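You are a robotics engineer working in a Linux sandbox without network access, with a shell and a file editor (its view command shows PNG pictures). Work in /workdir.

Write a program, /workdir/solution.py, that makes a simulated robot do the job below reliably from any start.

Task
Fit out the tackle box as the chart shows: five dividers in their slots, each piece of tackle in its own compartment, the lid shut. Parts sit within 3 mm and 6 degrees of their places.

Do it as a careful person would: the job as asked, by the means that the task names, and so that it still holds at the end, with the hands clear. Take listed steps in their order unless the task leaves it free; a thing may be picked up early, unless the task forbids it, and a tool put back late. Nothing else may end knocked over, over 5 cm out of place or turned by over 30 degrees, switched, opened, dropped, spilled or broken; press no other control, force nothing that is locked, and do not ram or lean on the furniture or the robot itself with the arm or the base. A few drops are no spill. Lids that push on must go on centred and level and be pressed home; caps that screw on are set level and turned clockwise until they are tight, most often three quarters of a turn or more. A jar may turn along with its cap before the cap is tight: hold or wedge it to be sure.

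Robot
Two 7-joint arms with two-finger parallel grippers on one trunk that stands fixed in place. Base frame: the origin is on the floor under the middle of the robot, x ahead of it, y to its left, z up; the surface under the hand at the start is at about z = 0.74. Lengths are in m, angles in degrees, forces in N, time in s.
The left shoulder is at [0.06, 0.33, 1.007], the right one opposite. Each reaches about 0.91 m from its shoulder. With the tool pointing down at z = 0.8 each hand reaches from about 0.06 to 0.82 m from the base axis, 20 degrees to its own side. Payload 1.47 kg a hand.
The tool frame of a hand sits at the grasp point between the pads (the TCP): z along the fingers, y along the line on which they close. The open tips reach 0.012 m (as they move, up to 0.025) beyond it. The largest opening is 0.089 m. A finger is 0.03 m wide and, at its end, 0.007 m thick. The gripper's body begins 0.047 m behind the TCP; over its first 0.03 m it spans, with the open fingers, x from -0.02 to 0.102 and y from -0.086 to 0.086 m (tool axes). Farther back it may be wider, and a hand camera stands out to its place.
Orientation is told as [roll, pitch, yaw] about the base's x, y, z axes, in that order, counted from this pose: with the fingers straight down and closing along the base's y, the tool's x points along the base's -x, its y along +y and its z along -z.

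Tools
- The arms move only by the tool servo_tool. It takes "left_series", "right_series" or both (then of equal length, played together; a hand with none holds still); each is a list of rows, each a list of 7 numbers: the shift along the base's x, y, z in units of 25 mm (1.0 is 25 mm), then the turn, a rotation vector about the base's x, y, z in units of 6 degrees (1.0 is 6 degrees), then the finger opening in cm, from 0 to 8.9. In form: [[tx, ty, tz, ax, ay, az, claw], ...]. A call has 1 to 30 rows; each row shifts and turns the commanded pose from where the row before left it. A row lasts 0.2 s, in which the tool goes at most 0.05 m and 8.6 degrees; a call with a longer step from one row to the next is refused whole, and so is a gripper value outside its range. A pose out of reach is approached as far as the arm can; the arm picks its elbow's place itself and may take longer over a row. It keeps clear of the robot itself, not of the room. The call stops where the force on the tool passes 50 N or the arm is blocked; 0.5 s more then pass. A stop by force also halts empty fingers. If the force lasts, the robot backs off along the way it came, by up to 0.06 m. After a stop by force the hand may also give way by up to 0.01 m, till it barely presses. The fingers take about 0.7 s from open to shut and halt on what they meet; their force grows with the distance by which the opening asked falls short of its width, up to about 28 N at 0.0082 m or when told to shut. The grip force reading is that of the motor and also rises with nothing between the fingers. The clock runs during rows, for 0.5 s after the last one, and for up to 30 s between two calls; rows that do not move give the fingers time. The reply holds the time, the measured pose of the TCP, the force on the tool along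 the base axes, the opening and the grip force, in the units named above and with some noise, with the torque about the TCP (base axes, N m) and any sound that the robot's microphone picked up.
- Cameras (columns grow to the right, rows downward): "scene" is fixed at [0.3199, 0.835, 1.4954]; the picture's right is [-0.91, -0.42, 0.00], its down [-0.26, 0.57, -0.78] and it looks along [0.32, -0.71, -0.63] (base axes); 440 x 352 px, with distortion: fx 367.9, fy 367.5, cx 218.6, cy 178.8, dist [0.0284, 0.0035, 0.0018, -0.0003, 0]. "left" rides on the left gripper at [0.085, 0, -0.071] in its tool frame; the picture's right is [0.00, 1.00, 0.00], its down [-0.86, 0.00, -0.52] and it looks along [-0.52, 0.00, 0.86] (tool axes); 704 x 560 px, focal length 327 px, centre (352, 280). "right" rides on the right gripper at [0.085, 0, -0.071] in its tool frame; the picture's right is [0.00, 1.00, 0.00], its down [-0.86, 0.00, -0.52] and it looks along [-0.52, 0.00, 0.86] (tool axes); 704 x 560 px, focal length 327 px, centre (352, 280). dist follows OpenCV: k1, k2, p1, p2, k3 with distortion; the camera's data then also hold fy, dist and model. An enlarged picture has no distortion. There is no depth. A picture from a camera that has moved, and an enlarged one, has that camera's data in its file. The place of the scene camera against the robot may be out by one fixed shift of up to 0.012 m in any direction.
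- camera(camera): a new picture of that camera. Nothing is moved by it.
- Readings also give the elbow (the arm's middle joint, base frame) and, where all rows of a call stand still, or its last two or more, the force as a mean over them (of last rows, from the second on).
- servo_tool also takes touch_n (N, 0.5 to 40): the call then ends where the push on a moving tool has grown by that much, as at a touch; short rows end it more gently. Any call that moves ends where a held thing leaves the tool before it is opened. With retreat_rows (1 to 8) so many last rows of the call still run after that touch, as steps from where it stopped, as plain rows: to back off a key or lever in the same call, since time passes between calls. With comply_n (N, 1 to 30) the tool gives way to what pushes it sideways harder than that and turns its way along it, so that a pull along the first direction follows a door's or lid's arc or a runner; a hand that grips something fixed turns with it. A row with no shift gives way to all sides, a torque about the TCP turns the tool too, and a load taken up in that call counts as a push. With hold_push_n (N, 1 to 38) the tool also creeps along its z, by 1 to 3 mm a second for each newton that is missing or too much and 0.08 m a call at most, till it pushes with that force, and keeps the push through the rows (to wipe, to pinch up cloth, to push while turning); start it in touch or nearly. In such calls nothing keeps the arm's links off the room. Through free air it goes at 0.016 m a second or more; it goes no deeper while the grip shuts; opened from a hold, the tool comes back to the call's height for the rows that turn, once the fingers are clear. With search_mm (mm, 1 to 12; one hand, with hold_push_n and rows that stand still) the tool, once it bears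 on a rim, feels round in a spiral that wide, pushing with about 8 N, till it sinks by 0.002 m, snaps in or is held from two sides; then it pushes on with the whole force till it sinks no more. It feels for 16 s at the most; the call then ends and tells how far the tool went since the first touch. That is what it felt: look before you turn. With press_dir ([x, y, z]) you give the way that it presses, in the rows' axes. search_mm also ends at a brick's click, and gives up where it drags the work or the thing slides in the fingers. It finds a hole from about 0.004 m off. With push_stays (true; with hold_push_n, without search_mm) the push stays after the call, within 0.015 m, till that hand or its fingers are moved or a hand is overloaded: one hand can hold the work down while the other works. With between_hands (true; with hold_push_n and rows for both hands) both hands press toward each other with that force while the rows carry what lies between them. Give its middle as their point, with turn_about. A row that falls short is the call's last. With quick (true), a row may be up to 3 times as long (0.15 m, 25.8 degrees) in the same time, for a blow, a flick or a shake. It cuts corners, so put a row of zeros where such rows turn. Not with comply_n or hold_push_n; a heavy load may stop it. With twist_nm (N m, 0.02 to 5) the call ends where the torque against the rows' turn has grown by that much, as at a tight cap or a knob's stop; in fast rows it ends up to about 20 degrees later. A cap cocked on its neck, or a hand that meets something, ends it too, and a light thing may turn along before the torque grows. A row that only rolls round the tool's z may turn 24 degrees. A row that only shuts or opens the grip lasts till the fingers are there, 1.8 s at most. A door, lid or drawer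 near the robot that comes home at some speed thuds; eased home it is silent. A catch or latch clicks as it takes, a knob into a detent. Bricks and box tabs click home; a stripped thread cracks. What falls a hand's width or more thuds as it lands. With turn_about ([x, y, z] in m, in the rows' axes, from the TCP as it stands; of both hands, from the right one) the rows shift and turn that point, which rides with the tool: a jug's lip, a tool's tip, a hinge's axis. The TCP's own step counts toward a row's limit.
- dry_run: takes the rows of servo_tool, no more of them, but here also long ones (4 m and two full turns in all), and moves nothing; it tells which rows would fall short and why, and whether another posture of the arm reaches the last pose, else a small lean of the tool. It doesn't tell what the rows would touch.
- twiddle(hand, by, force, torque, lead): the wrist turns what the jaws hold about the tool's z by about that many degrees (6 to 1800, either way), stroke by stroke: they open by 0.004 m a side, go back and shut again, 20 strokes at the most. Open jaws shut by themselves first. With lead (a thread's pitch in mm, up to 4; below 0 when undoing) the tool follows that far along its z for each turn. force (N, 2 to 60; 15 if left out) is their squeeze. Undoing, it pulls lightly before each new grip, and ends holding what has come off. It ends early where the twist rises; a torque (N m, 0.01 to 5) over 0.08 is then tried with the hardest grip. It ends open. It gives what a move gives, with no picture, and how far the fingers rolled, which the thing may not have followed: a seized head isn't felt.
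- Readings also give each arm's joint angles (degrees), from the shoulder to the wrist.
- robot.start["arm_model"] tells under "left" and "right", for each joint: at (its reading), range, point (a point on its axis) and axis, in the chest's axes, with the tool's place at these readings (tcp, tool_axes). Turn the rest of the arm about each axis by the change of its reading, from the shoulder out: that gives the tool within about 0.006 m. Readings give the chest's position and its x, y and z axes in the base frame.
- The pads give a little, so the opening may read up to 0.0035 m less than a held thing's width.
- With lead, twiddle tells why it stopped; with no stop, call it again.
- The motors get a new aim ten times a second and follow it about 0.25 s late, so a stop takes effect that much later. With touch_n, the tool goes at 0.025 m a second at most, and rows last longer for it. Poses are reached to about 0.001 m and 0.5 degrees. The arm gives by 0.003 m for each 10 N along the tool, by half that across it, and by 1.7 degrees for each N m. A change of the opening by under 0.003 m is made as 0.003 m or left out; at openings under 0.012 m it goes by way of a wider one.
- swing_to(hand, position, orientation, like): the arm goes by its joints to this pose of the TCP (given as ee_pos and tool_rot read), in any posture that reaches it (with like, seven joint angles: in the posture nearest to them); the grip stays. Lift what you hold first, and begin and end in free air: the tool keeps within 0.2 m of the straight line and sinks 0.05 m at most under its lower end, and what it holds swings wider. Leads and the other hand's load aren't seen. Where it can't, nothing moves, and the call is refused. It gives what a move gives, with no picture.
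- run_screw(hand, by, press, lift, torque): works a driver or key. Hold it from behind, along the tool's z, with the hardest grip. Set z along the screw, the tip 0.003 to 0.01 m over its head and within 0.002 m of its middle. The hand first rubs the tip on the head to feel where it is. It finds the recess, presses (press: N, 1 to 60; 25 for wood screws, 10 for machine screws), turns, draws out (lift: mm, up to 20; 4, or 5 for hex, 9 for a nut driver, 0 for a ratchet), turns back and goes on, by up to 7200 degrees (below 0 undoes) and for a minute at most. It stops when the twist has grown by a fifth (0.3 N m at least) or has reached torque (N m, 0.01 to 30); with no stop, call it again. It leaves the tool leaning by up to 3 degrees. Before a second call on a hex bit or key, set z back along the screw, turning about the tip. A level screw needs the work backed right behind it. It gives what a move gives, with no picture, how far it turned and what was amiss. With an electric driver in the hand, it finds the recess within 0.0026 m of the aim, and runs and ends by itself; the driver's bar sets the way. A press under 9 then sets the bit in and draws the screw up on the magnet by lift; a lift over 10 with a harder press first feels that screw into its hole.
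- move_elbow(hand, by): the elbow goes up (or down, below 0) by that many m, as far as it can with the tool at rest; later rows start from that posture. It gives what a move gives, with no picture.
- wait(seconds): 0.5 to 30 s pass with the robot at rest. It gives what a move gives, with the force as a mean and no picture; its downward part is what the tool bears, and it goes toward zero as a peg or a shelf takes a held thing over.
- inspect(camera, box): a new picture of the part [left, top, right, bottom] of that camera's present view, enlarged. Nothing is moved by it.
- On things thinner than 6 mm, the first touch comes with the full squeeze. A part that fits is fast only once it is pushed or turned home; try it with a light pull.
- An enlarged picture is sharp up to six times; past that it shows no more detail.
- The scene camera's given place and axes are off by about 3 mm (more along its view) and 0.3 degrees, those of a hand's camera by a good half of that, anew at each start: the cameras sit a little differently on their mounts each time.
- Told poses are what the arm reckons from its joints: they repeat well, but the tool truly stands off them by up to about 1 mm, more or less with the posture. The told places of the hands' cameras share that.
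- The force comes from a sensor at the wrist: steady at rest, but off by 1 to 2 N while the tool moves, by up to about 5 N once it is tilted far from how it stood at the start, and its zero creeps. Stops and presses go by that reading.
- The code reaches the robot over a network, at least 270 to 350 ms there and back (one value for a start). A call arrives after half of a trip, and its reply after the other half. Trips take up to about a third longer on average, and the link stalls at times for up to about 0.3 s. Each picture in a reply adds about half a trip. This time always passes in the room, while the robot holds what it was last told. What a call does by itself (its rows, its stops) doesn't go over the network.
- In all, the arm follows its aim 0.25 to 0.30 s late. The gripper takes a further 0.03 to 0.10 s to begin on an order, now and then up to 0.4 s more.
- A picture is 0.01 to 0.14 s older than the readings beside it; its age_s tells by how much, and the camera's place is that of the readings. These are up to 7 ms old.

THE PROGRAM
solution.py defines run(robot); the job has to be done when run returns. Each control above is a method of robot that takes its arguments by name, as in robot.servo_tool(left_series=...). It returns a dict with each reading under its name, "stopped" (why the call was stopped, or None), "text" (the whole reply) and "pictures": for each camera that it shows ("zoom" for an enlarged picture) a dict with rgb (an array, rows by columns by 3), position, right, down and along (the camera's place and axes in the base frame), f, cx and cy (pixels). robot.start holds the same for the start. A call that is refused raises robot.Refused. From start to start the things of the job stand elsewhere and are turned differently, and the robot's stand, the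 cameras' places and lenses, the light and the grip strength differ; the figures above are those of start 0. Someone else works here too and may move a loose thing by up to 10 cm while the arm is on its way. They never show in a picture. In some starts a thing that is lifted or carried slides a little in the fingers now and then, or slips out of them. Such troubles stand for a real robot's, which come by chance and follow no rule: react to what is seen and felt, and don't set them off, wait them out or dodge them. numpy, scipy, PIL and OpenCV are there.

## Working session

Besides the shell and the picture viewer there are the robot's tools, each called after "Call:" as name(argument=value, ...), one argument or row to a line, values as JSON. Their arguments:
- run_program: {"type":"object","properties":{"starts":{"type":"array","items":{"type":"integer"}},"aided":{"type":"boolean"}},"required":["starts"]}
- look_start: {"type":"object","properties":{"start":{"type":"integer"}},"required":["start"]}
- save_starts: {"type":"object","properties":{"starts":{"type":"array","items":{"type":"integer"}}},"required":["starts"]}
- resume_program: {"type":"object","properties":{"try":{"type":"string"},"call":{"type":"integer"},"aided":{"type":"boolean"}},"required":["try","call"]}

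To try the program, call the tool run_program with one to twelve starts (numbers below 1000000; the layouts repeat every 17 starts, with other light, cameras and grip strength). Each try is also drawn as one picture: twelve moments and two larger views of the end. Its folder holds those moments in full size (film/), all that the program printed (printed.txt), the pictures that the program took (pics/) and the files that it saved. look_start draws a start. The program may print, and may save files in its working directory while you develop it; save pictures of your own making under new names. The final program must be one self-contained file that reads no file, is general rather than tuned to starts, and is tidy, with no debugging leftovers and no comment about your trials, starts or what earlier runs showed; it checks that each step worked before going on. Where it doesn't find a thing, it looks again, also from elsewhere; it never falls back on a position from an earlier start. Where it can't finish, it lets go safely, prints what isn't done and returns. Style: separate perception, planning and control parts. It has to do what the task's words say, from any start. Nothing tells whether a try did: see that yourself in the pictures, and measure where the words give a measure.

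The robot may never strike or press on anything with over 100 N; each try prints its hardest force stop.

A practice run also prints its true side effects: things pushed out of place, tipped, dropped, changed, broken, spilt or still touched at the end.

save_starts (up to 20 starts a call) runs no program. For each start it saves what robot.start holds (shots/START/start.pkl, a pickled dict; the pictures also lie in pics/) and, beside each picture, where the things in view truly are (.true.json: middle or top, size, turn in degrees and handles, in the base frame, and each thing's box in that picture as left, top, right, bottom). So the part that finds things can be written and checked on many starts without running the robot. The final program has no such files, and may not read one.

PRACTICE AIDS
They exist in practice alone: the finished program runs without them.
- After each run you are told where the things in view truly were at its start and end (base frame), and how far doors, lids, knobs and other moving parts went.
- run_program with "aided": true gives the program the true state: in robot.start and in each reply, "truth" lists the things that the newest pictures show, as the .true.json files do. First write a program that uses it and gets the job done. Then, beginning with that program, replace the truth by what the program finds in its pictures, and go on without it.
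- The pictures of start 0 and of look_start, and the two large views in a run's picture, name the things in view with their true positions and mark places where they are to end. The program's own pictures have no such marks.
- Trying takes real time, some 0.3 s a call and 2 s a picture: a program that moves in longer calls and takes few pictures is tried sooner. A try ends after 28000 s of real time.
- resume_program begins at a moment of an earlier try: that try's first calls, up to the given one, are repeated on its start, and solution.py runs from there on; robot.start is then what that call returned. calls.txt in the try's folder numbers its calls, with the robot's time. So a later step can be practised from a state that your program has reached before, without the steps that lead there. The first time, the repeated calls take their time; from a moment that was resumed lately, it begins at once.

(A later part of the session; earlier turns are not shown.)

```bash
cd /workdir && cat dev/meas.py && cmp solution.py dev/final_a.py && echo same && wc -l solution.py && ls runs | tail -15
```

```text
"""lines: start | box x y yaw | 5 dividers x y yaw | name x y yaw ...  (mm)"""
import sys; sys.path.insert(0,'/workdir/dev')
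from lib import *
SL=[(0,1),(1,2),(2,3),(0,4),(1,5)]
CELL=dict(mi=(2,0,3),pe=(2,3,6),cr=(1,0,2),po=(1,2,5),si=(1,5,6),tu=(0,0,1),fl=(0,1,4),sp=(0,4,6))
for l in sys.stdin:
    if not l.strip(): continue
    s,b,d,t=l.split('|'); b=[float(x) for x in b.split()]; box=level_pose(b[0]/1000,b[1]/1000,RIM_Z,b[2]+90)
    d=np.array(d.split(),float).reshape(-1,3); errs=[];got=set()
    for x,y,yaw in d:
        e,sl=min((np.linalg.norm(divider_seat(box,*sl).p[:2]*1000-[x,y]),sl) for sl in SL); got.add(sl); errs.append((e,abs(wrap(yaw-b[2],180))))
    out=[]
    for w in t.split(','):
        w=w.split(); lane,a,c=CELL[w[0]]; o=box.local([float(w[1])/1000,float(w[2])/1000,0])[:2]*1000-[lane_x(lane)*1000,(slot_y(a)+slot_y(c))*500]
        out.append('%s %.0f,%.0f'%(w[0],*o)+(' y%.0f'%wrap(float(w[3])-b[2]) if len(w)>3 else ''))
    print(s,'slots',len(got),'div max %.1fmm %.0fdeg |'%tuple(np.max(errs,0)),' | '.join(out))
same
2887 solution.py
050_start317
050_start319
051_start312
052_start400
052_start401
052_start402
052_start403
052_start404
052_start405
052_start406
052_start407
052_start408
052_start409
052_start410
052_start411
```

```bash
cd /workdir && cat > dev/r052.txt <<'EOF'
400|641 -84 -102|605 2 -102 649 -47 -103 694 -95 -102 581 -109 -102 626 -158 -102|mi 706 -37 -102,pe 683 -150 -104,cr 658 -8 -102,po 637 -103 -103,tu 611 21,fl 593 -54 -102,sp 572 -147
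401|471 -2 -95|424 78 -95 475 36 -95 525 -6 86 415 -35 -95 465 -77 -95|mi 530 50 -97,pe 521 -64 -96,cr 478 75 -95,po 470 -20 -95,tu 426 95,fl 418 20 -94,sp 411 -73
402|631 -6 -92|579 71 -92 632 32 -91 686 -7 88 576 -42 -92 629 -81 -91|mi 685 50 -92,pe 686 -64 -93,cr 635 71 -92,po 630 -24 -90,tu 580 89,fl 577 16 -92,sp 576 -80
403|568 16 -93|518 93 -93 570 53 -93 622 13 88 512 -19 -93 564 -60 -93|mi 625 70 -94,pe 621 -42 -92,cr 572 91 -94,po 567 -4 -95,tu 519 113,fl 512 39 -93,sp 509 -58
404|629 71 -100|589 155 -100 636 108 -100 683 62 80 570 43 -100 617 -3 -100|mi 692 119 -97,pe 673 5 -99,cr 643 149 -99,po 627 54 -99,tu 593 174,fl 580 100 -99,sp 565 5
405|535 17 -82|472 85 -82 531 54 -82 589 24 98 487 -27 -83 545 -58 -82|mi 581 81 -81,pe 598 -33 -84,cr 525 93 -80,po 537 -1 -81,tu 469 103,fl 479 29 -82,sp 492 -65
406|627 -41 -111|604 48 -111 641 -6 -111 678 -60 69 564 -57 -111 601 -112 -111|mi 696 -6 -111,pe 659 -113 -111,cr 654 31 -109,po 620 -58 -111,si 593 -132,tu 610 66,fl 583 -5 -111,sp 548 -93
407|588 -31 -89|533 43 -89 588 6 -89 643 -30 92 536 -70 -89 591 -107 -89|mi 640 27 -89,pe 644 -85 -87,cr 587 45 -89,po 589 -49 -89,tu 532 62,fl 534 -14 -88,sp 537 -108
408|626 3 -95|578 83 -95 629 40 -94 680 -1 -95 569 -31 -95 620 -72 85|mi 685 57 -94,pe 677 -57 -93,cr 633 82 -96,po 625 -15 -95,tu 580 103,fl 573 26 -94,sp 566 -68
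409|588 -19 -93|538 59 -93 590 19 -93 643 -21 88 533 -54 -93 585 -94 -93|mi 645 36 -91,pe 643 -77 -95,cr 593 61 -95,po 587 -39 -93,tu 539 79,fl 536 3 -93,sp 531 -91
410|514 12 -83|451 80 -83 509 49 -83 567 18 97 465 -33 -83 523 -63 -83|mi 561 73 -83,pe 574 -37 -82,cr 503 87 -83,po 516 -6 -82,tu 450 99,fl 457 23 -83,sp 470 -70
411|535 52 -78|466 114 -78 526 89 -78 587 63 103 490 4 -78 551 -22 -78|mi 575 120 -76,pe 600 9 -78,cr 516 129 -74,po 538 36 -77,tu 461 132,fl 477 58 -79,sp 498 -33
EOF
python3 dev/meas.py < dev/r052.txt
```

```text
400 slots 5 div max 1.6mm 1deg | mi -0,3 y0 | pe 1,1 y-2 | cr 1,3 y0 | po 0,-1 y-1 | tu 3,2 | fl 1,1 y0 | sp -0,-1
401 slots 5 div max 1.1mm 1deg | mi 0,0 y-2 | pe 1,-1 y-1 | cr 0,2 y0 | po 1,1 y0 | tu 1,-1 | fl -1,-2 y1 | sp 0,-1
402 slots 5 div max 1.4mm 1deg | mi -2,1 y0 | pe 3,0 y-1 | cr 1,2 y0 | po -0,1 y2 | tu -0,-1 | fl -1,1 y0 | sp 2,-1
403 slots 5 div max 1.1mm 1deg | mi 0,0 y-1 | pe 2,1 y1 | cr 0,-0 y-1 | po 0,-1 y-2 | tu -0,0 | fl -3,1 y0 | sp -1,-2
404 slots 5 div max 1.1mm 0deg | mi -0,2 y3 | pe 1,-1 y1 | cr 0,4 y1 | po 1,2 y1 | tu 1,1 | fl 1,1 y1 | sp 2,-1
405 slots 5 div max 1.3mm 1deg | mi 0,0 y1 | pe 1,-2 y-2 | cr 1,1 y2 | po -1,1 y1 | tu 1,0 | fl 0,1 y0 | sp 0,0
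406 slots 5 div max 1.2mm 0deg | mi -2,1 y0 | pe 2,1 y0 | cr -1,2 y2 | po -0,0 y0 | si 1,-3 | tu -0,-0 | fl 0,-1 y0 | sp -1,-2
407 slots 5 div max 1.8mm 1deg | mi -1,1 y0 | pe 1,2 y2 | cr 0,1 y0 | po 1,1 y0 | tu -0,-0 | fl 0,-1 y1 | sp 2,-1
408 slots 5 div max 1.2mm 1deg | mi 0,2 y1 | pe 2,1 y2 | cr 0,4 y-1 | po 1,1 y0 | tu -1,1 | fl -1,-1 y1 | sp 0,-1
409 slots 5 div max 1.4mm 1deg | mi 0,1 y2 | pe 4,1 y-2 | cr 1,5 y-2 | po 0,-1 y0 | tu -0,1 | fl 1,0 y0 | sp 1,0
410 slots 5 div max 1.0mm 0deg | mi 0,-2 y0 | pe -0,1 y1 | cr -2,0 y0 | po -0,1 y1 | tu 1,-0 | fl -1,-1 y0 | sp 0,-1
411 slots 5 div max 1.2mm 1deg | mi -1,2 y2 | pe 1,1 y0 | cr -3,4 y4 | po -0,3 y1 | tu -2,-1 | fl -1,-1 y-1 | sp 0,-0
```

View /workdir/runs/052_start409/film.png

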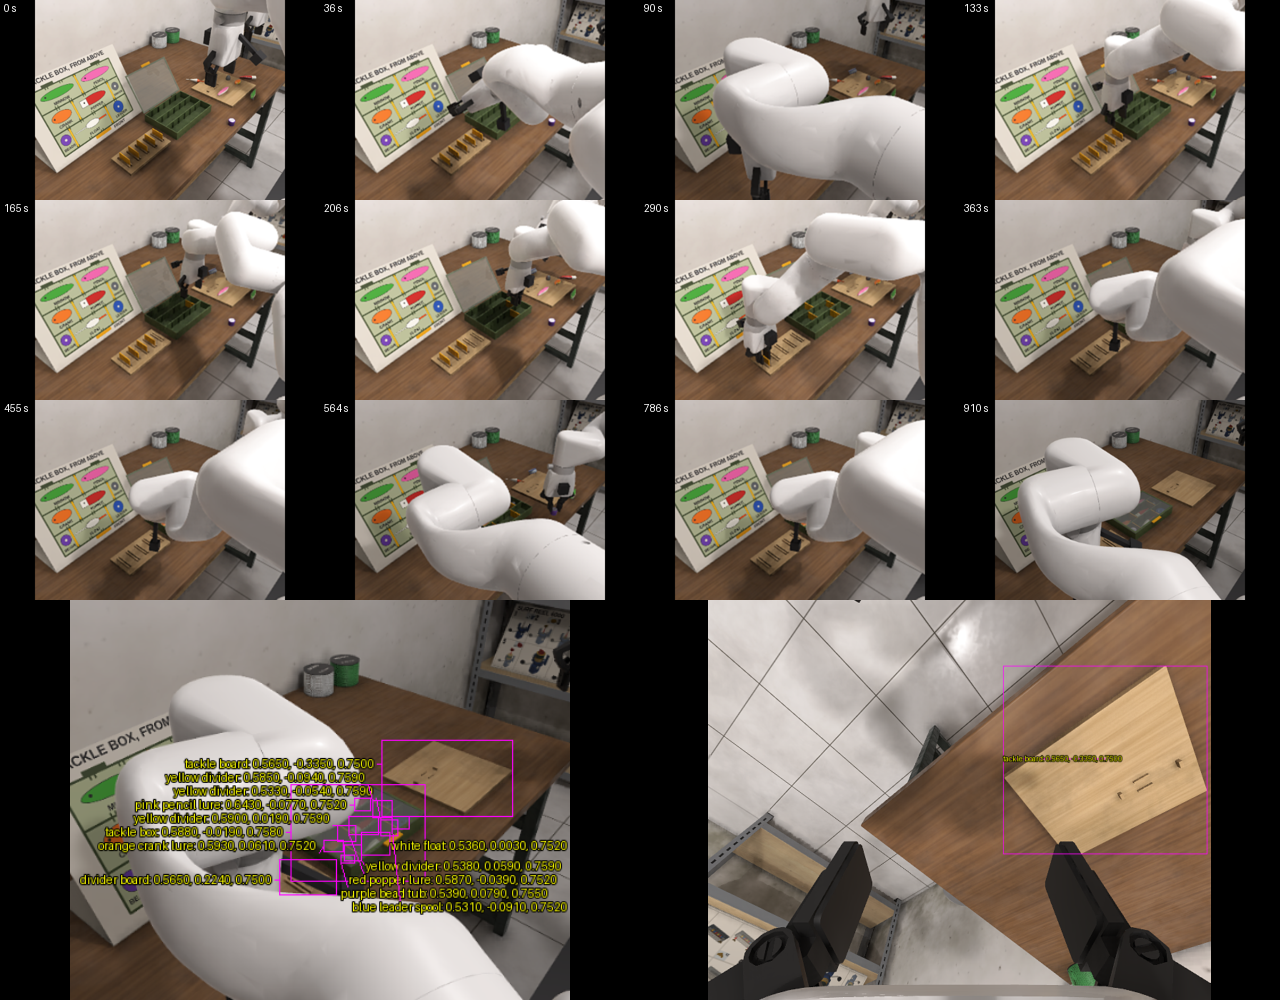

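```bash
cd /workdir && ls -la runs/052_start409 runs/052_start409/film && ls runs/052_start409/pics | tail -20 && cat runs/052_start409/printed.txt && wc -l src/*.py && ls dev
```

```text
runs/052_start409:
total 1564
drwxr-xr-x   4 agent agent    4096 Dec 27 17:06 .
drwxr-xr-x 120 agent agent    4096 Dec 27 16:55 ..
-rw-r--r--   1 agent agent    9811 Jan  1  1970 calls.txt
drwxr-xr-x   2 agent agent    4096 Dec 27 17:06 film
-rw-r--r--   1 agent agent 1413523 Jan  1  1970 film.png
drwxr-xr-x   2 agent agent   12288 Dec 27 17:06 pics
-rw-r--r--   1 agent agent      69 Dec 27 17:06 printed.txt
-rw-r--r--   1 agent agent  142664 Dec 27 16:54 solution.py

runs/052_start409/film:
total 2604
drwxr-xr-x 2 agent agent   4096 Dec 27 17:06 .
drwxr-xr-x 4 agent agent   4096 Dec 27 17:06 ..
-rw-r--r-- 1 agent agent 255624 Jan  1  1970 00_0s.png
-rw-r--r-- 1 agent agent 231145 Jan  1  1970 01_36s.png
-rw-r--r-- 1 agent agent 190556 Jan  1  1970 02_90s.png
-rw-r--r-- 1 agent agent 234469 Jan  1  1970 03_133s.png
-rw-r--r-- 1 agent agent 235649 Jan  1  1970 04_165s.png
-rw-r--r-- 1 agent agent 236701 Jan  1  1970 05_206s.png
-rw-r--r-- 1 agent agent 227088 Jan  1  1970 06_290s.png
-rw-r--r-- 1 agent agent 206332 Jan  1  1970 07_363s.png
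-rw-r--r-- 1 agent agent 206540 Jan  1  1970 08_455s.png
-rw-r--r-- 1 agent agent 200406 Jan  1  1970 09_564s.png
-rw-r--r-- 1 agent agent 208603 Jan  1  1970 10_786s.png
-rw-r--r-- 1 agent agent 204049 Jan  1  1970 11_910s.png
478_right.json
478_right.png
482_right.json
482_right.png
485_right.json
485_right.png
489_right.json
489_right.png
493_left.json
493_left.png
494_right.json
494_right.png
499_left.json
499_left.png
500_right.json
500_right.png
509_left.json
509_left.png
510_right.json
510_right.png
Setback: the float has moved.
The tackle box is fitted out and shut.
   126 src/a_head.py
   299 src/b_models.py
    88 src/c_view.py
   145 src/d_box.py
   463 src/e_things.py
   132 src/f_chart.py
   109 src/j_plan.py
   464 src/k_scene.py
   150 src/l_moves.py
   216 src/m_control.py
   291 src/n_scout.py
   203 src/p_handle.py
   201 src/q_job.py
  2887 total
a.png
after.txt
b.png
ba0.py
base.py
before.txt
build.sh
c.png
colstat.py
data.py
drags.py
e1.py
e2.py
e3.py
e4.py
ed.py
fh.pkl
final_a.py
glare.pkl
hooks.py
ib.pkl
ib.py
lg.sh
lib.py
lib_old.py
m_left0.png
m_left1.png
m_right0.png
m_right1.png
m_scene0.png
m_scene1.png
meas.py
mkres.py
mont.py
r052.txt
reg.py
resume.py
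sc.py
t1.py
t133.py
t2.py
t220.py
t220b.py
t3.py
t4.py
t5.py
t_a.py
t_alias.py
t_all.py
t_box.py
t_cf.py
t_chart.py
t_chart2.py
t_chart3.py
t_col.py
t_div.py
t_drop.py
t_fh.py
t_fh2.py
t_fit.py
t_fl.py
t_fl2.py
t_fl3.py
t_flat.py
t_gain.py
t_glare.py
t_glare2.py
t_ib2.py
t_ib3.py
t_ib4.py
t_ib5.py
t_ib6.py
t_ib7.py
t_inbox.py
t_lab.py
t_lid.py
t_lid2.py
t_lid3.py
t_light.py
t_plan.py
t_rack.py
t_roll.py
t_search.py
t_seat.py
t_sh.py
t_show.py
t_sp.py
t_stray.py
t_tab.py
t_top.py
t_tub.py
t_w4.py
t_white.py
t_white2.py
t_white3.py
tile.py
tk.py
trk.py
truth.py
u1.py
u10.py
u2.py
u3.py
u4.py
u5.py
u6.py
u7.py
u8.py
u9.py
unused.py
util.py
vis.py
wb.py
white.pkl
x1.py
x2.py
x20.py
x21.py
x3.py
x30.py
x31.py
x32.py
x33.py
x34.py
x35.py
x36.py
x37.py
x38.py
x39.py
x4.py
x40.py
```

```bash
cd /workdir && tail -60 runs/052_start409/calls.txt | tr '\n' ';' ; echo; cat dev/mont.py dev/tile.py | head -60; cat src/q_job.py
```

```text
407 763.7 s servo_tool;408 767.9 s swing_to;409 768.3 s dry_run;410 775.2 s servo_tool;411 778.4 s servo_tool;412 778.9 s dry_run;413 785.8 s servo_tool;414 787.1 s servo_tool;415 787.4 s camera;416 789.5 s servo_tool;417 791.7 s servo_tool;418 794.0 s servo_tool;419 795.2 s servo_tool;420 797.3 s servo_tool;421 798.8 s servo_tool;422 799.1 s camera;423 801.0 s servo_tool;424 801.4 s camera;425 802.0 s camera;426 802.6 s inspect;427 806.1 s servo_tool;428 807.7 s servo_tool;429 809.5 s servo_tool;430 809.9 s dry_run;431 811.8 s servo_tool;432 812.1 s camera;433 813.0 s dry_run;434 819.9 s servo_tool;435 822.8 s servo_tool;436 823.2 s camera;437 824.6 s dry_run;438 826.2 s servo_tool;439 826.6 s camera;440 827.2 s dry_run;441 830.7 s servo_tool;442 831.1 s camera;443 832.5 s dry_run;444 839.4 s servo_tool;445 841.4 s servo_tool;446 841.8 s camera;447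 842.4 s camera;448 843.4 s dry_run;449 850.2 s servo_tool;450 852.2 s servo_tool;451 852.6 s dry_run;452 852.9 s camera;453 853.5 s camera;454 856.6 s servo_tool;455 866.1 s servo_tool;456 874.1 s servo_tool;457 876.2 s servo_tool;458 876.5 s dry_run;459 883.4 s servo_tool;460 885.5 s servo_tool;461 885.9 s camera;462 887.7 s camera;463 896.1 s servo_tool;464 899.4 s servo_tool;465 906.3 s servo_tool;466 909.6 s servo_tool;
import pickle,cv2,numpy as np,json
for cam in ['scene','left','right']:
    ims=[]
    for s in range(17):
        d=pickle.load(open(f'shots/{s}/start.pkl','rb'))
        im=d['pictures'][cam]['rgb'][:,:,::-1].copy()
        print(s,cam,im.shape,d['pictures'][cam]['f'],d['pictures'][cam]['position'],d['pictures'][cam].get('dist'))
        im=cv2.resize(im,(440,352),interpolation=cv2.INTER_AREA)
        cv2.putText(im,str(s),(5,25),0,0.9,(0,0,255),2)
        ims.append(im)
    ims+= [np.zeros_like(ims[0])]*1
    for k in range(2):
        cv2.imwrite(f'dev/m_{cam}{k}.png',np.vstack([np.hstack(ims[k*9+r*3:k*9+r*3+3]) for r in range(3)]))
import sys,cv2,numpy as np
# tile.py out cols scale files...
out=sys.argv[1]; cols=int(sys.argv[2]); sc=float(sys.argv[3]); ims=[]
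for f in sys.argv[4:]:
    im=cv2.imread(f); im=cv2.resize(im,(int(704*sc),int(560*sc)),interpolation=cv2.INTER_AREA if sc<1 else cv2.INTER_CUBIC)
    cv2.putText(im,f.split('/')[-1][:-4],(5,18),0,0.55,(0,255,255),1); ims.append(im)
while len(ims)%cols: ims.append(np.zeros_like(ims[0]))
cv2.imwrite(out,np.vstack([np.hstack(ims[i:i+cols]) for i in range(0,len(ims),cols)]))

# ======================================================================================================================
# The job
# ======================================================================================================================

FACE_ON, ASLANT = (90, 75, 60), (60, 72, 50, 85)


class Job:
    """The steps of the task in their order, each tried again after a setback."""

    def __init__(self, robot):
        self.rig = Rig(robot)
        self.scene = Scene()
        self.mover = Mover(self.rig, self.scene)
        self.scout = Scout(self.mover)
        self.handler = Handler(self.scout)
        self.tried = Counter()

    def attempt(self, step, *arguments):
        """What a step gives, or None after a setback."""
        try:
            return step(*arguments)
        except (Setback, ValueError, cv2.error) as setback:
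            print(f"Setback: {setback}.")
            self.tried["search"] += isinstance(setback, Lost)
            return None

    def persist(self, step, *arguments, tries=14):
        """Repeats a step until it tells that its aim is met."""
        self.handler.failed.clear()
        self.tried.clear()
        for _ in range(tries):
            if self.attempt(step, *arguments):
                return True
            self.free_hands()
            if self.tried["search"]:
                break
        return False

    def free_hands(self):
        """Sets down whatever the hands still hold, and notes where a lost thing should be looked for."""
        for hand in self.rig.hands:
            if hand.load is not None and hand.holds(hand.load.width):
                rests = table_rests(self.scene, hand.load.kind, hand.pose @ hand.load.pose)
                self.attempt(self.handler.put_on_table, hand, rests)
            if hand.load is not None and hand.holds(hand.load.width):
                self.attempt(self.handler.put_down_here, hand)
            if hand.load is not None:
                self.scene.things.append(Sighting(hand.load.kind, (hand.pose @ hand.load.pose).at_height(BOARD_Z)))
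                hand.load = None

    def get_ready(self):
        self.scout.balance_colours()
        self.scout.find_box()
        self.scout.calibrate(self.rig.left)
        self.scout.read_chart()
        self.scout.survey(self.rig.left, [DIVIDER])
        self.scout.calibrate(self.rig.right)
        self.scout.survey(self.rig.right, TACKLE)
        return True

    def place(self, thing, rests_in):
        """Brings a thing to one of its rests in the box and gives the hand that did it; None if there's no way."""
        bearings = FACE_ON if thing.kind is DIVIDER else ASLANT
        self.handler.draw_box_near()
        plan = self.handler.choose(thing, rests_in(self.scene.box), bearings)
        if plan is None:
            return None
        hand, grasp, release = plan
        self.handler.pick(hand, thing, grasp)
        self.tried["entry"] += 1
        self.handler.bring_to_box(hand, release, bearings)
        self.handler.put_in_box(hand, rests_in, release)
        return hand

    def set_out(self, thing):
        """Moves a thing to where it lies better for the hands; tells whether there was a way."""
        plans = (self.handler.choose(thing, table_rests(self.scene, thing.kind, thing.pose, thing, righting))
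                 for righting in (True, False))
        plan = next(filter(None, plans), None)
        if plan is None:
            return False
        hand, grasp, release = plan
        self.tried["set out"] += 1
        self.handler.pick(hand, thing, grasp)
        self.handler.put_on_table(hand, [release.rest])
        return True

    def draw_free(self, thing):
        """Draws a thing that can't be gripped where it lies a little way into the open."""
        for hand in self.scout.hands_for(thing.pose.p):
            if self.handler.drag(hand, thing, list(open_places(hand.reach, thing, self.scene))):
                return
        self.handler.failed.clear()
        thing.views = ()
        raise Setback(f"no way to take the {thing.kind.name} was found")

    def tidy(self, thing, cell):
        """Improves how a thing lies in its compartment; tells whether anything was done.

        A thing that is turned wrongly, or that drawing didn't bring near enough, is taken up and put in anew.
        """
        kind, box = thing.kind, self.scene.box
        self.tried["tidying"] += 1
        if self.tried["tidying"] > 3 or kind is SINKER:
            return False
        neat = neat_pose(thing, box, cell)
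        shift, angle = neat.apart(thing.pose)
        anew = not faces_right(thing, box, cell) or (self.tried["tidying"] == 2 and shift > 0.0033)
        if anew and self.place(thing, lambda now: compartment_rests(now, cell, kind)):
            return True
        return (shift > 0.0024 or angle > 4.5) and any(self.handler.drag(hand, thing, [(0.0, neat)])
                                                       for hand in self.scout.hands_for(neat.p))

    def fit_divider(self, slot):
        """Takes a divider one step toward a slot; tells whether one sits there."""
        scene = self.scene
        if self.tried.pop("entry", 0):
            self.scout.check_slot(slot)
        if slot in scene.seated:
            return True
        thing = self.scout.find(DIVIDER)
        if scene.is_over_box(thing.pose.p):
            self.scout.check_slot(slot, thing.views)
            if slot in scene.seated:
                return True
        hand = self.place(thing, lambda box: slot_rests(box, *slot))
        if hand:
            hand.grip(WIDE_OPEN)
            self.scout.check_slot(slot, self.scout.watch(hand, divider_seat(scene.box, *slot).p, 3.0))
            del self.tried["entry"]
        elif not self.set_out(thing):
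            self.draw_free(thing)
        return slot in scene.seated

    def pack(self, kind, if_easy):
        """Takes a piece of tackle one step toward its compartment; if_easy leaves it where that needs a detour."""
        scene, cell = self.scene, self.scene.chart.compartments[kind]
        thing = self.scout.find(kind)
        if scene.is_packed(kind):
            return not self.tidy(thing, cell)
        if self.place(thing, lambda box: compartment_rests(box, cell, kind)):
            return False
        if if_easy and not scene.is_over_box(thing.pose.p):
            return True
        if not (self.tried["set out"] < 4 and self.set_out(thing)
                or self.place(thing, lambda box: compartment_rests(box, cell, kind, rough=True))):
            self.draw_free(thing)
        return False

    def review(self):
        self.scout.review_box()
        return True

    def shut(self):
        self.scout.look_at_lid()
        if self.scene.lid > 2:
            self.handler.draw_box_near()
            self.handler.shut_lid()
            self.scout.look_at_lid()
        return self.scene.lid <= 2

    def do(self):
        scene = self.scene
        if not self.persist(self.get_ready, tries=3):
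            return
        for _ in range(2):
            for slot in sorted(scene.chart.slots, key=lambda slot: -slot[1]):
                self.persist(self.fit_divider, slot)
            for if_easy, kind in product((True, False), TACKLE):
                if not scene.is_packed(kind):
                    self.persist(self.pack, kind, if_easy)
            self.persist(self.review, tries=2)
            if not self.missing():
                self.persist(self.shut, tries=5)
                return

    def missing(self):
        """What isn't in its place in the box."""
        scene = self.scene
        if scene.chart is None:
            return ["the dividers", "the tackle"]
        return ([f"the divider in lane {lane + 1}, slot {slot}" for lane, slot in scene.chart.slots
                 if (lane, slot) not in scene.seated]
                + [f"the {kind.name}" for kind in TACKLE if not scene.is_packed(kind)])

    def finish(self):
        self.free_hands()
        for hand in self.rig.hands:
            self.attempt(self.mover.park, hand)
        undone = self.missing() + (["the lid"] if self.scene.lid > 2 else [])
        print(f"Not done: {'; '.join(undone)}." if undone else "The tackle box is fitted out and shut.")


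def run(robot):
    job = Job(robot)
    try:
        job.do()
    finally:
        job.finish()
```

```bash
cd /workdir && cat src/p_handle.py src/j_plan.py
```

```text
class Handler:
    """Picks things up, puts them down and works the lid."""

    def __init__(self, scout):
        self.scout, self.mover, self.rig, self.scene = scout, scout.mover, scout.rig, scout.scene
        self.failed = []

    def choose(self, thing, rests, bearings=()):
        """The best hand, grasp and release for bringing a thing to one of the rests, or None.

        Grasps like one that has failed are left out. With bearings, the other hand is sent to watch the box.
        """
        refused = {hand: [] for hand in self.rig.hands}

        def plans(hand):
            unseen = all(view.side != hand.side for view in thing.views)
            transfers = plan_transfers(hand.reach, thing, rests, self.scene.obstacles(thing))
            for cost, (grasp, release) in islice(transfers, 150):
                if len(refused[hand]) > 7:
                    return
                yield cost + 4 * unseen, hand, grasp, release

        for _, hand, grasp, release in heapq.merge(*map(plans, self.rig.hands), key=lambda plan: plan[0]):
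            if any(is_alike(grasp.tool, tool) for tool in self.failed + refused[hand]):
                continue
            self.mover.unwind(hand)
            self.mover.stand_by(hand, grasp.tool, bearings)
            if hand.can_reach(hand.reach.within(grasp.tool.raised(0.1)), grasp.tool, grasp.tool.raised(0.06),
                              release.tool.raised(0.05), release.tool):
                return hand, grasp, release
            refused[hand].append(grasp.tool)
        return None

    def pick(self, hand, thing, grasp):
        """Takes a thing and lifts it."""
        name, width = thing.kind.name, grasp.load.width
        self.mover.travel(hand, grasp.tool.shifted(-0.065 * grasp.way_in), max(grasp.opening, 0.05))
        planned = thing.pose
        if not self.scout.confirm(hand, thing):
            self.failed.append(grasp.tool)
            raise Setback(f"the {name} has moved")
        tool = thing.pose @ planned.inverse() @ grasp.tool
        hand.grip(grasp.opening)
        stopped = hand.move(tool.shifted(-0.03 * grasp.way_in), touch_n=12) or hand.move(tool, step=0.005, touch_n=6)
        blocked = stopped and hand.pose.apart(tool)[0] > 0.003
        if not blocked:
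            hand.grip(0.0)
        if blocked or not hand.holds(width):
            hand.grip(grasp.opening)
            hand.move(tool.shifted(-0.06 * grasp.way_in), step=0.02)
            thing.views = ()
            self.failed.append(grasp.tool)
            raise Setback(f"the fingers {'were blocked at' if blocked else 'missed'} the {name}")
        hand.load = grasp.load.slid(hand.pose.inverse() @ tool @ grasp.load.pose, hand.gap)
        self.scene.things.remove(thing)
        hand.move(hand.pose.shifted(-0.015 * grasp.way_in), hand.pose.shifted(-0.055 * grasp.way_in), step=0.012)
        hand.check_load()

    def best_release(self, hand, rests, like=None):
        """The best release of the load into one of the rests; with like, the tool is turned about as in that one."""
        load = hand.load
        rests = [rest for rest in rests if like is None or (rest.pose @ load.pose.inverse()).apart(like.tool)[1] < 45]
        for _, release in plan_releases(hand.reach, load, rests, self.scene.obstacles()):
            return release
        raise Setback(f"the {load.kind.name} can't be put down as it sits in the fingers")

    def bring_to_box(self, hand, release, bearings):
        """Carries the load to over the front lane, and has the other hand check that the box is still there."""
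        hover, box = hover_pose(release.tool, hand.load, 0.024), self.scene.box
        depth = box.local(hover.p)[0] - lane_x(0)
        if (depth > 0.03 and not self.scene.is_over_box(hand.pose.p)) or not self.mover.is_posted(hand.other, bearings):
            self.mover.travel(hand, hover.shifted(-depth * box.R[:, 0]))
            self.mover.post(hand.other, bearings)
            self.scout.check_box(hand.other)

    def line_up(self, hand, rests_in, release):
        """Holds the load over its place in the box until measuring both no longer changes the release."""
        release = self.best_release(hand, rests_in(self.scene.box), release)
        for _ in range(4):
            hover = hover_pose(release.tool, hand.load, 0.014)
            self.mover.travel(hand, hover)
            measured = self.scout.in_hand(hand)
            hand.check_load()
            release = self.best_release(hand, rests_in(self.scene.box), release)
            shift, angle = hover_pose(release.tool, hand.load, 0.014).apart(hover)
            if shift < 0.005 and angle < 4 and (measured or hand.load.kind is not DIVIDER):
                return release
        raise Setback(f"the {hand.load.kind.name} couldn't be lined up with its place")

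    def put_in_box(self, hand, rests_in, release):
        """Lowers the load into its place in the box and lets go; where it catches, tries a little to either side."""
        for aside in (0, 0, 0.001, -0.001):
            release, load = self.line_up(hand, rests_in, release), hand.load
            way = (tilted_entry(release.tool, load, self.scene.box) if load.kind is DIVIDER
                   else straight_entry(release, load))
            hand.move(*(pose.shifted(aside * self.scene.box.R[:, 0]) for pose in way), step=0.005, touch_n=6)
            hand.check_load()
            short = hand.pose.p[2] - release.tool.p[2]
            if short < 0.003 or (load.kind is not DIVIDER and release.drop + short < GENTLE_DROP):
                self.let_go(hand, load.opening, release.drop + short)
                return
            hand.move(hand.pose.at_height(hover_pose(release.tool, load, 0.014).p[2]), step=0.01)
        raise Setback(f"the {hand.load.kind.name} didn't go in")

    def put_on_table(self, hand, rests):
        release = self.best_release(hand, rests)
        self.mover.travel(hand, release.tool.raised(0.025))
        hand.move(release.tool.raised(-0.001 * (release.drop == 0)), step=0.005, touch_n=4)
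        hand.check_load()
        self.let_go(hand, hand.load.width + 0.012, release.drop)

    def put_down_here(self, hand):
        """Lowers the load straight down until it touches, and lets go."""
        tool = hand.pose
        hand.move(tool.raised(TABLE_Z - hand.load.points(tool)[:, 2].min()), step=0.005, touch_n=4)
        self.let_go(hand, hand.load.opening, 0.0)

    def let_go(self, hand, opening, drop):
        """Opens the fingers and lifts them clear; the load is expected to come to rest that much lower."""
        kind = hand.load.kind
        self.scene.things.append(Sighting(kind, (hand.pose @ hand.load.pose).raised(-drop)))
        hand.load = None
        if kind in SNUG and drop > 0.008:  # Once it has dropped, the fingers have room to come away from the walls.
            hand.grip(max(opening, 0.0248))
            hand.grip(0.0212)
        else:
            hand.grip(opening)
        hand.move(hand.pose.raised(0.01), hand.pose.raised(0.055), step=0.012)

    def drag(self, hand, thing, goals):
        """Presses the shut fingers on a thing and draws it to one of the goals; tells whether there was a way."""
        for goal, way in islice(plan_drags(hand.reach, thing, goals, self.scene.obstacles(thing)), 30):
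            if any(is_alike(way[0], tool) for tool in self.failed):
                continue
            self.failed.append(way[0])
            self.mover.make_room(hand, way[0])
            if hand.can_reach(hand.reach.within(way[0].raised(0.1)), way[0], way[-1]):
                break
        else:
            return False
        self.mover.travel(hand, way[0].raised(0.06), 0.05)
        thing.views = ()
        if not sight_in_place([hand.look()], thing, self.scene.screens(thing)):
            raise Setback(f"the {thing.kind.name} has moved")
        hand.grip(0.0)
        touched = hand.move(way[0].raised(0.03), touch_n=12) or hand.move(way[0].raised(-0.006), step=0.005, touch_n=4)
        height = hand.pose.p[2] - way[0].p[2]
        below_rim = RIM_Z - 0.004 - crest_of(thing)[2] if self.scene.is_over_box(thing.pose.p) else 0.0
        if touched and height < max(0.007, below_rim):
            hand.move(*(pose.raised(height) for pose in way[1:]), step=0.003, hold_push_n=4)
            thing.pose = goal
        thing.match = 0.0
        hand.move(hand.pose.raised(0.01), hand.pose.raised(0.055), step=0.012)
        return True

    def draw_box_near(self):
        """Draws the box toward the robot if it stands too far off."""
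        box = self.scene.box
        hand = min(self.rig.hands, key=lambda hand: np.linalg.norm(box.p - hand.reach.shoulder))
        way = plan_box_draw(hand.reach, box)
        if not way:
            return
        self.mover.travel(hand, way[0].raised(0.08), WIDE_OPEN)
        seen = self.scout.check_box(hand)[1]
        if seen is not None and seen.apart(box)[0] < 0.008:
            hand.grip(0.0)
            if not (hand.move(way[0].raised(0.02), touch_n=12) or hand.move(way[0], step=0.005, touch_n=4)):
                hand.move(way[1], step=0.005, touch_n=15)
                self.scene.move_box(box.shifted(hand.pose.p - way[0].p + 0.016 * box.R[:, 0]))
            hand.move(hand.pose.shifted(0.004 * box.R[:, 0]), hand.pose.raised(0.08), step=0.012)
            hand.grip(WIDE_OPEN)
            self.scout.check_box(hand)
        raise Setback("the box stood too far off")

    def shut_lid(self):
        """Takes the lid's tab between the open fingers, leads it over and eases it down."""
        scene = self.scene
        options = [(cost, hand, way) for hand in self.rig.hands
                   for cost, way in plan_lid_ways(hand.reach, scene.box, scene.lid)]
        for _, hand, way in sorted(options, key=lambda option: option[0])[:24]:
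            entry = way[0][0] @ Pose(np.array([0, 0, -0.05]))
            if not any(is_alike(entry, tool) for tool in self.failed) and hand.can_reach(
                    hand.reach.within(entry.raised(0.03)), *(pose for pose, _ in way[::4]), way[-1][0]):
                break
        else:
            self.failed.clear()
            raise Setback("the lid is out of reach")
        self.failed.append(entry)
        self.mover.travel(hand, entry, way[0][1])
        if not hand.can_reach(*(pose for pose, _ in way[::4]), way[-1][0]):
            self.mover.park(hand, afresh=True)
            self.mover.travel(hand, entry, way[0][1])
        before = scene.box
        self.scout.watch(hand)
        if scene.box.apart(before)[0] > 0.008:
            raise Setback("the box has moved")
        poses, gaps = [scene.box @ before.inverse() @ pose for pose, _ in way], [gap for _, gap in way]
        stopped = hand.move(poses[0], step=0.006, touch_n=4) or hand.play(poses[1:], gaps[1:], touch_n=10)
        if stopped:
            hand.grip(hand.gap + 0.01)
        hand.move(hand.pose @ Pose(np.array([0, 0, -0.05])), step=0.01)


# ======================================================================================================================
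# Planning
# ======================================================================================================================

@dataclass(frozen=True, eq=False)
class Reach:
    """What one arm can reach, from its model."""
    shoulder: np.ndarray
    length: float
    wrist_back: float
    wrist_aside: float
    sign: int

    @staticmethod
    def of(readings, side):
        model = readings["arm_model"][side]
        points = np.array(model["point"])
        wrist = Pose(np.array(model["tcp"]), np.array(model["tool_axes"]).T).local(points[5])
        length = np.linalg.norm(points[3] - points[1]) + np.linalg.norm(points[5] - points[3])
        return Reach(points[1] + readings["chest position"], length, -wrist[2], np.hypot(*wrist[:2]),
                     1 if side == "left" else -1)

    def spare(self, tool):
        """How much farther the arm could stretch at that pose."""
        shoulder = tool.local(self.shoulder)
        return self.length - np.hypot(shoulder[2] + self.wrist_back, np.hypot(*shoulder[:2]) - self.wrist_aside)

    def middle_yaw(self, tool):
        """The yaw at which the last joint is in the middle of its range of nearly one turn."""
        return heading(tool.p - self.wrist_back * tool.R[:, 2] - self.shoulder) + 180 * self.sign

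    def within(self, tool, spare=0.02):
        """The pose, drawn toward the shoulder until the arm has that much to spare."""
        toward = unit((self.shoulder - tool.p) * [1, 1, 0])
        poses = (tool.shifted(toward * way) for way in np.arange(0, 0.4, 0.01))
        return next((pose for pose in poses if self.spare(pose) >= spare), tool)

    def strain(self, tool):
        """A cost for a pose that stretches the arm or winds up the wrist; infinite out of reach."""
        spare = self.spare(tool)
        if spare < 0.012:
            return np.inf
        spare_turn = 180 - abs(wrap(lean_and_yaw(tool.R)[1] - self.middle_yaw(tool)))
        return 150 * max(0.035 - spare, 0) + max(25 - spare_turn, 0) * (0.15 if spare > 0.08 else 0.4)

    def sweep(self, start, yaw, goals, step, turn_step=8.0):
        """Poses along straight moves through the goals, which turn the way round that the last joint allows."""
        poses = []
        for goal in goals:
            lean, (last_lean, last_yaw) = lean_and_yaw(start.R)[0], lean_and_yaw(goal.R)
            last_yaw, middle = yaw + wrap(last_yaw - yaw), self.middle_yaw(goal)
            if abs(last_yaw - middle) > 183 and (abs(last_yaw - yaw) > 20 or np.linalg.norm(goal.p - start.p) > 0.12):
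                last_yaw = middle + wrap(last_yaw - middle)
            angle = np.linalg.norm(last_lean - lean) + abs(last_yaw - yaw)
            count = int(np.ceil(max(np.linalg.norm(goal.p - start.p) / step, angle / turn_step, 1)))
            poses += [Pose(start.p + t * (goal.p - start.p),
                           turn(lean + t * (last_lean - lean)) @ spin(yaw + t * (last_yaw - yaw)) @ FINGERS_DOWN)
                      for t in np.arange(1, count + 1) / count]
            start, yaw = goal, last_yaw
        return poses


def lean_cost(rise):
    """A cost for a tool whose fingers point along a direction with that z."""
    return (np.degrees(np.arccos(np.clip(-rise, -1, 1))) / 12) ** 2


@lru_cache(maxsize=None)
def hand_points(fifths_of_mm):
    gap = fifths_of_mm / 5000
    return (np.concatenate([block.surface(0.004) for block in finger_blocks(gap)]),
            np.concatenate([block.surface(0.014) for block in body_blocks(gap)]))


def finger_points(tool, gap):
    return tool.apply(hand_points(round(gap * 5000))[0])


def body_points(tool, gap):
    return tool.apply(hand_points(round(gap * 5000))[1])


def distances(points, obstacles, enough):
    """The least distance of the points from each obstacle that may be nearer than enough; below 0 inside it."""
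    columns = np.ascontiguousarray(points.T)
    low, high = columns.min(1), columns.max(1)
    middle, radius = (low + high) / 2, np.linalg.norm(high - low) / 2
    return (float(obstacle.distance(points).min()) for obstacle in obstacles
            if obstacle.distance(middle) - radius < enough)


def clearance(points, obstacles, enough=0.03):
    return min([enough, *distances(points, obstacles, enough)])


def is_clear(points, obstacles, margin):
    return all(distance >= margin for distance in distances(points, obstacles, margin))


def hand_clearance(tool, gap, obstacles, enough=0.03):
    return clearance(body_points(tool, gap), obstacles, clearance(finger_points(tool, gap), obstacles, enough))


def nearby(obstacles, point, radius):
    """The obstacles within a radius of a point, nearest first."""
    return sorted((obstacle for obstacle in obstacles if obstacle.distance(point) < radius),
                  key=lambda obstacle: obstacle.distance(point))
```

```bash
cd /workdir && python3 dev/tile.py /tmp/v1.png 2 1 runs/052_start409/pics/482_right.png runs/052_start409/pics/489_right.png runs/052_start409/pics/509_left.png runs/052_start409/pics/510_right.png
```

```text
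(no output)
```

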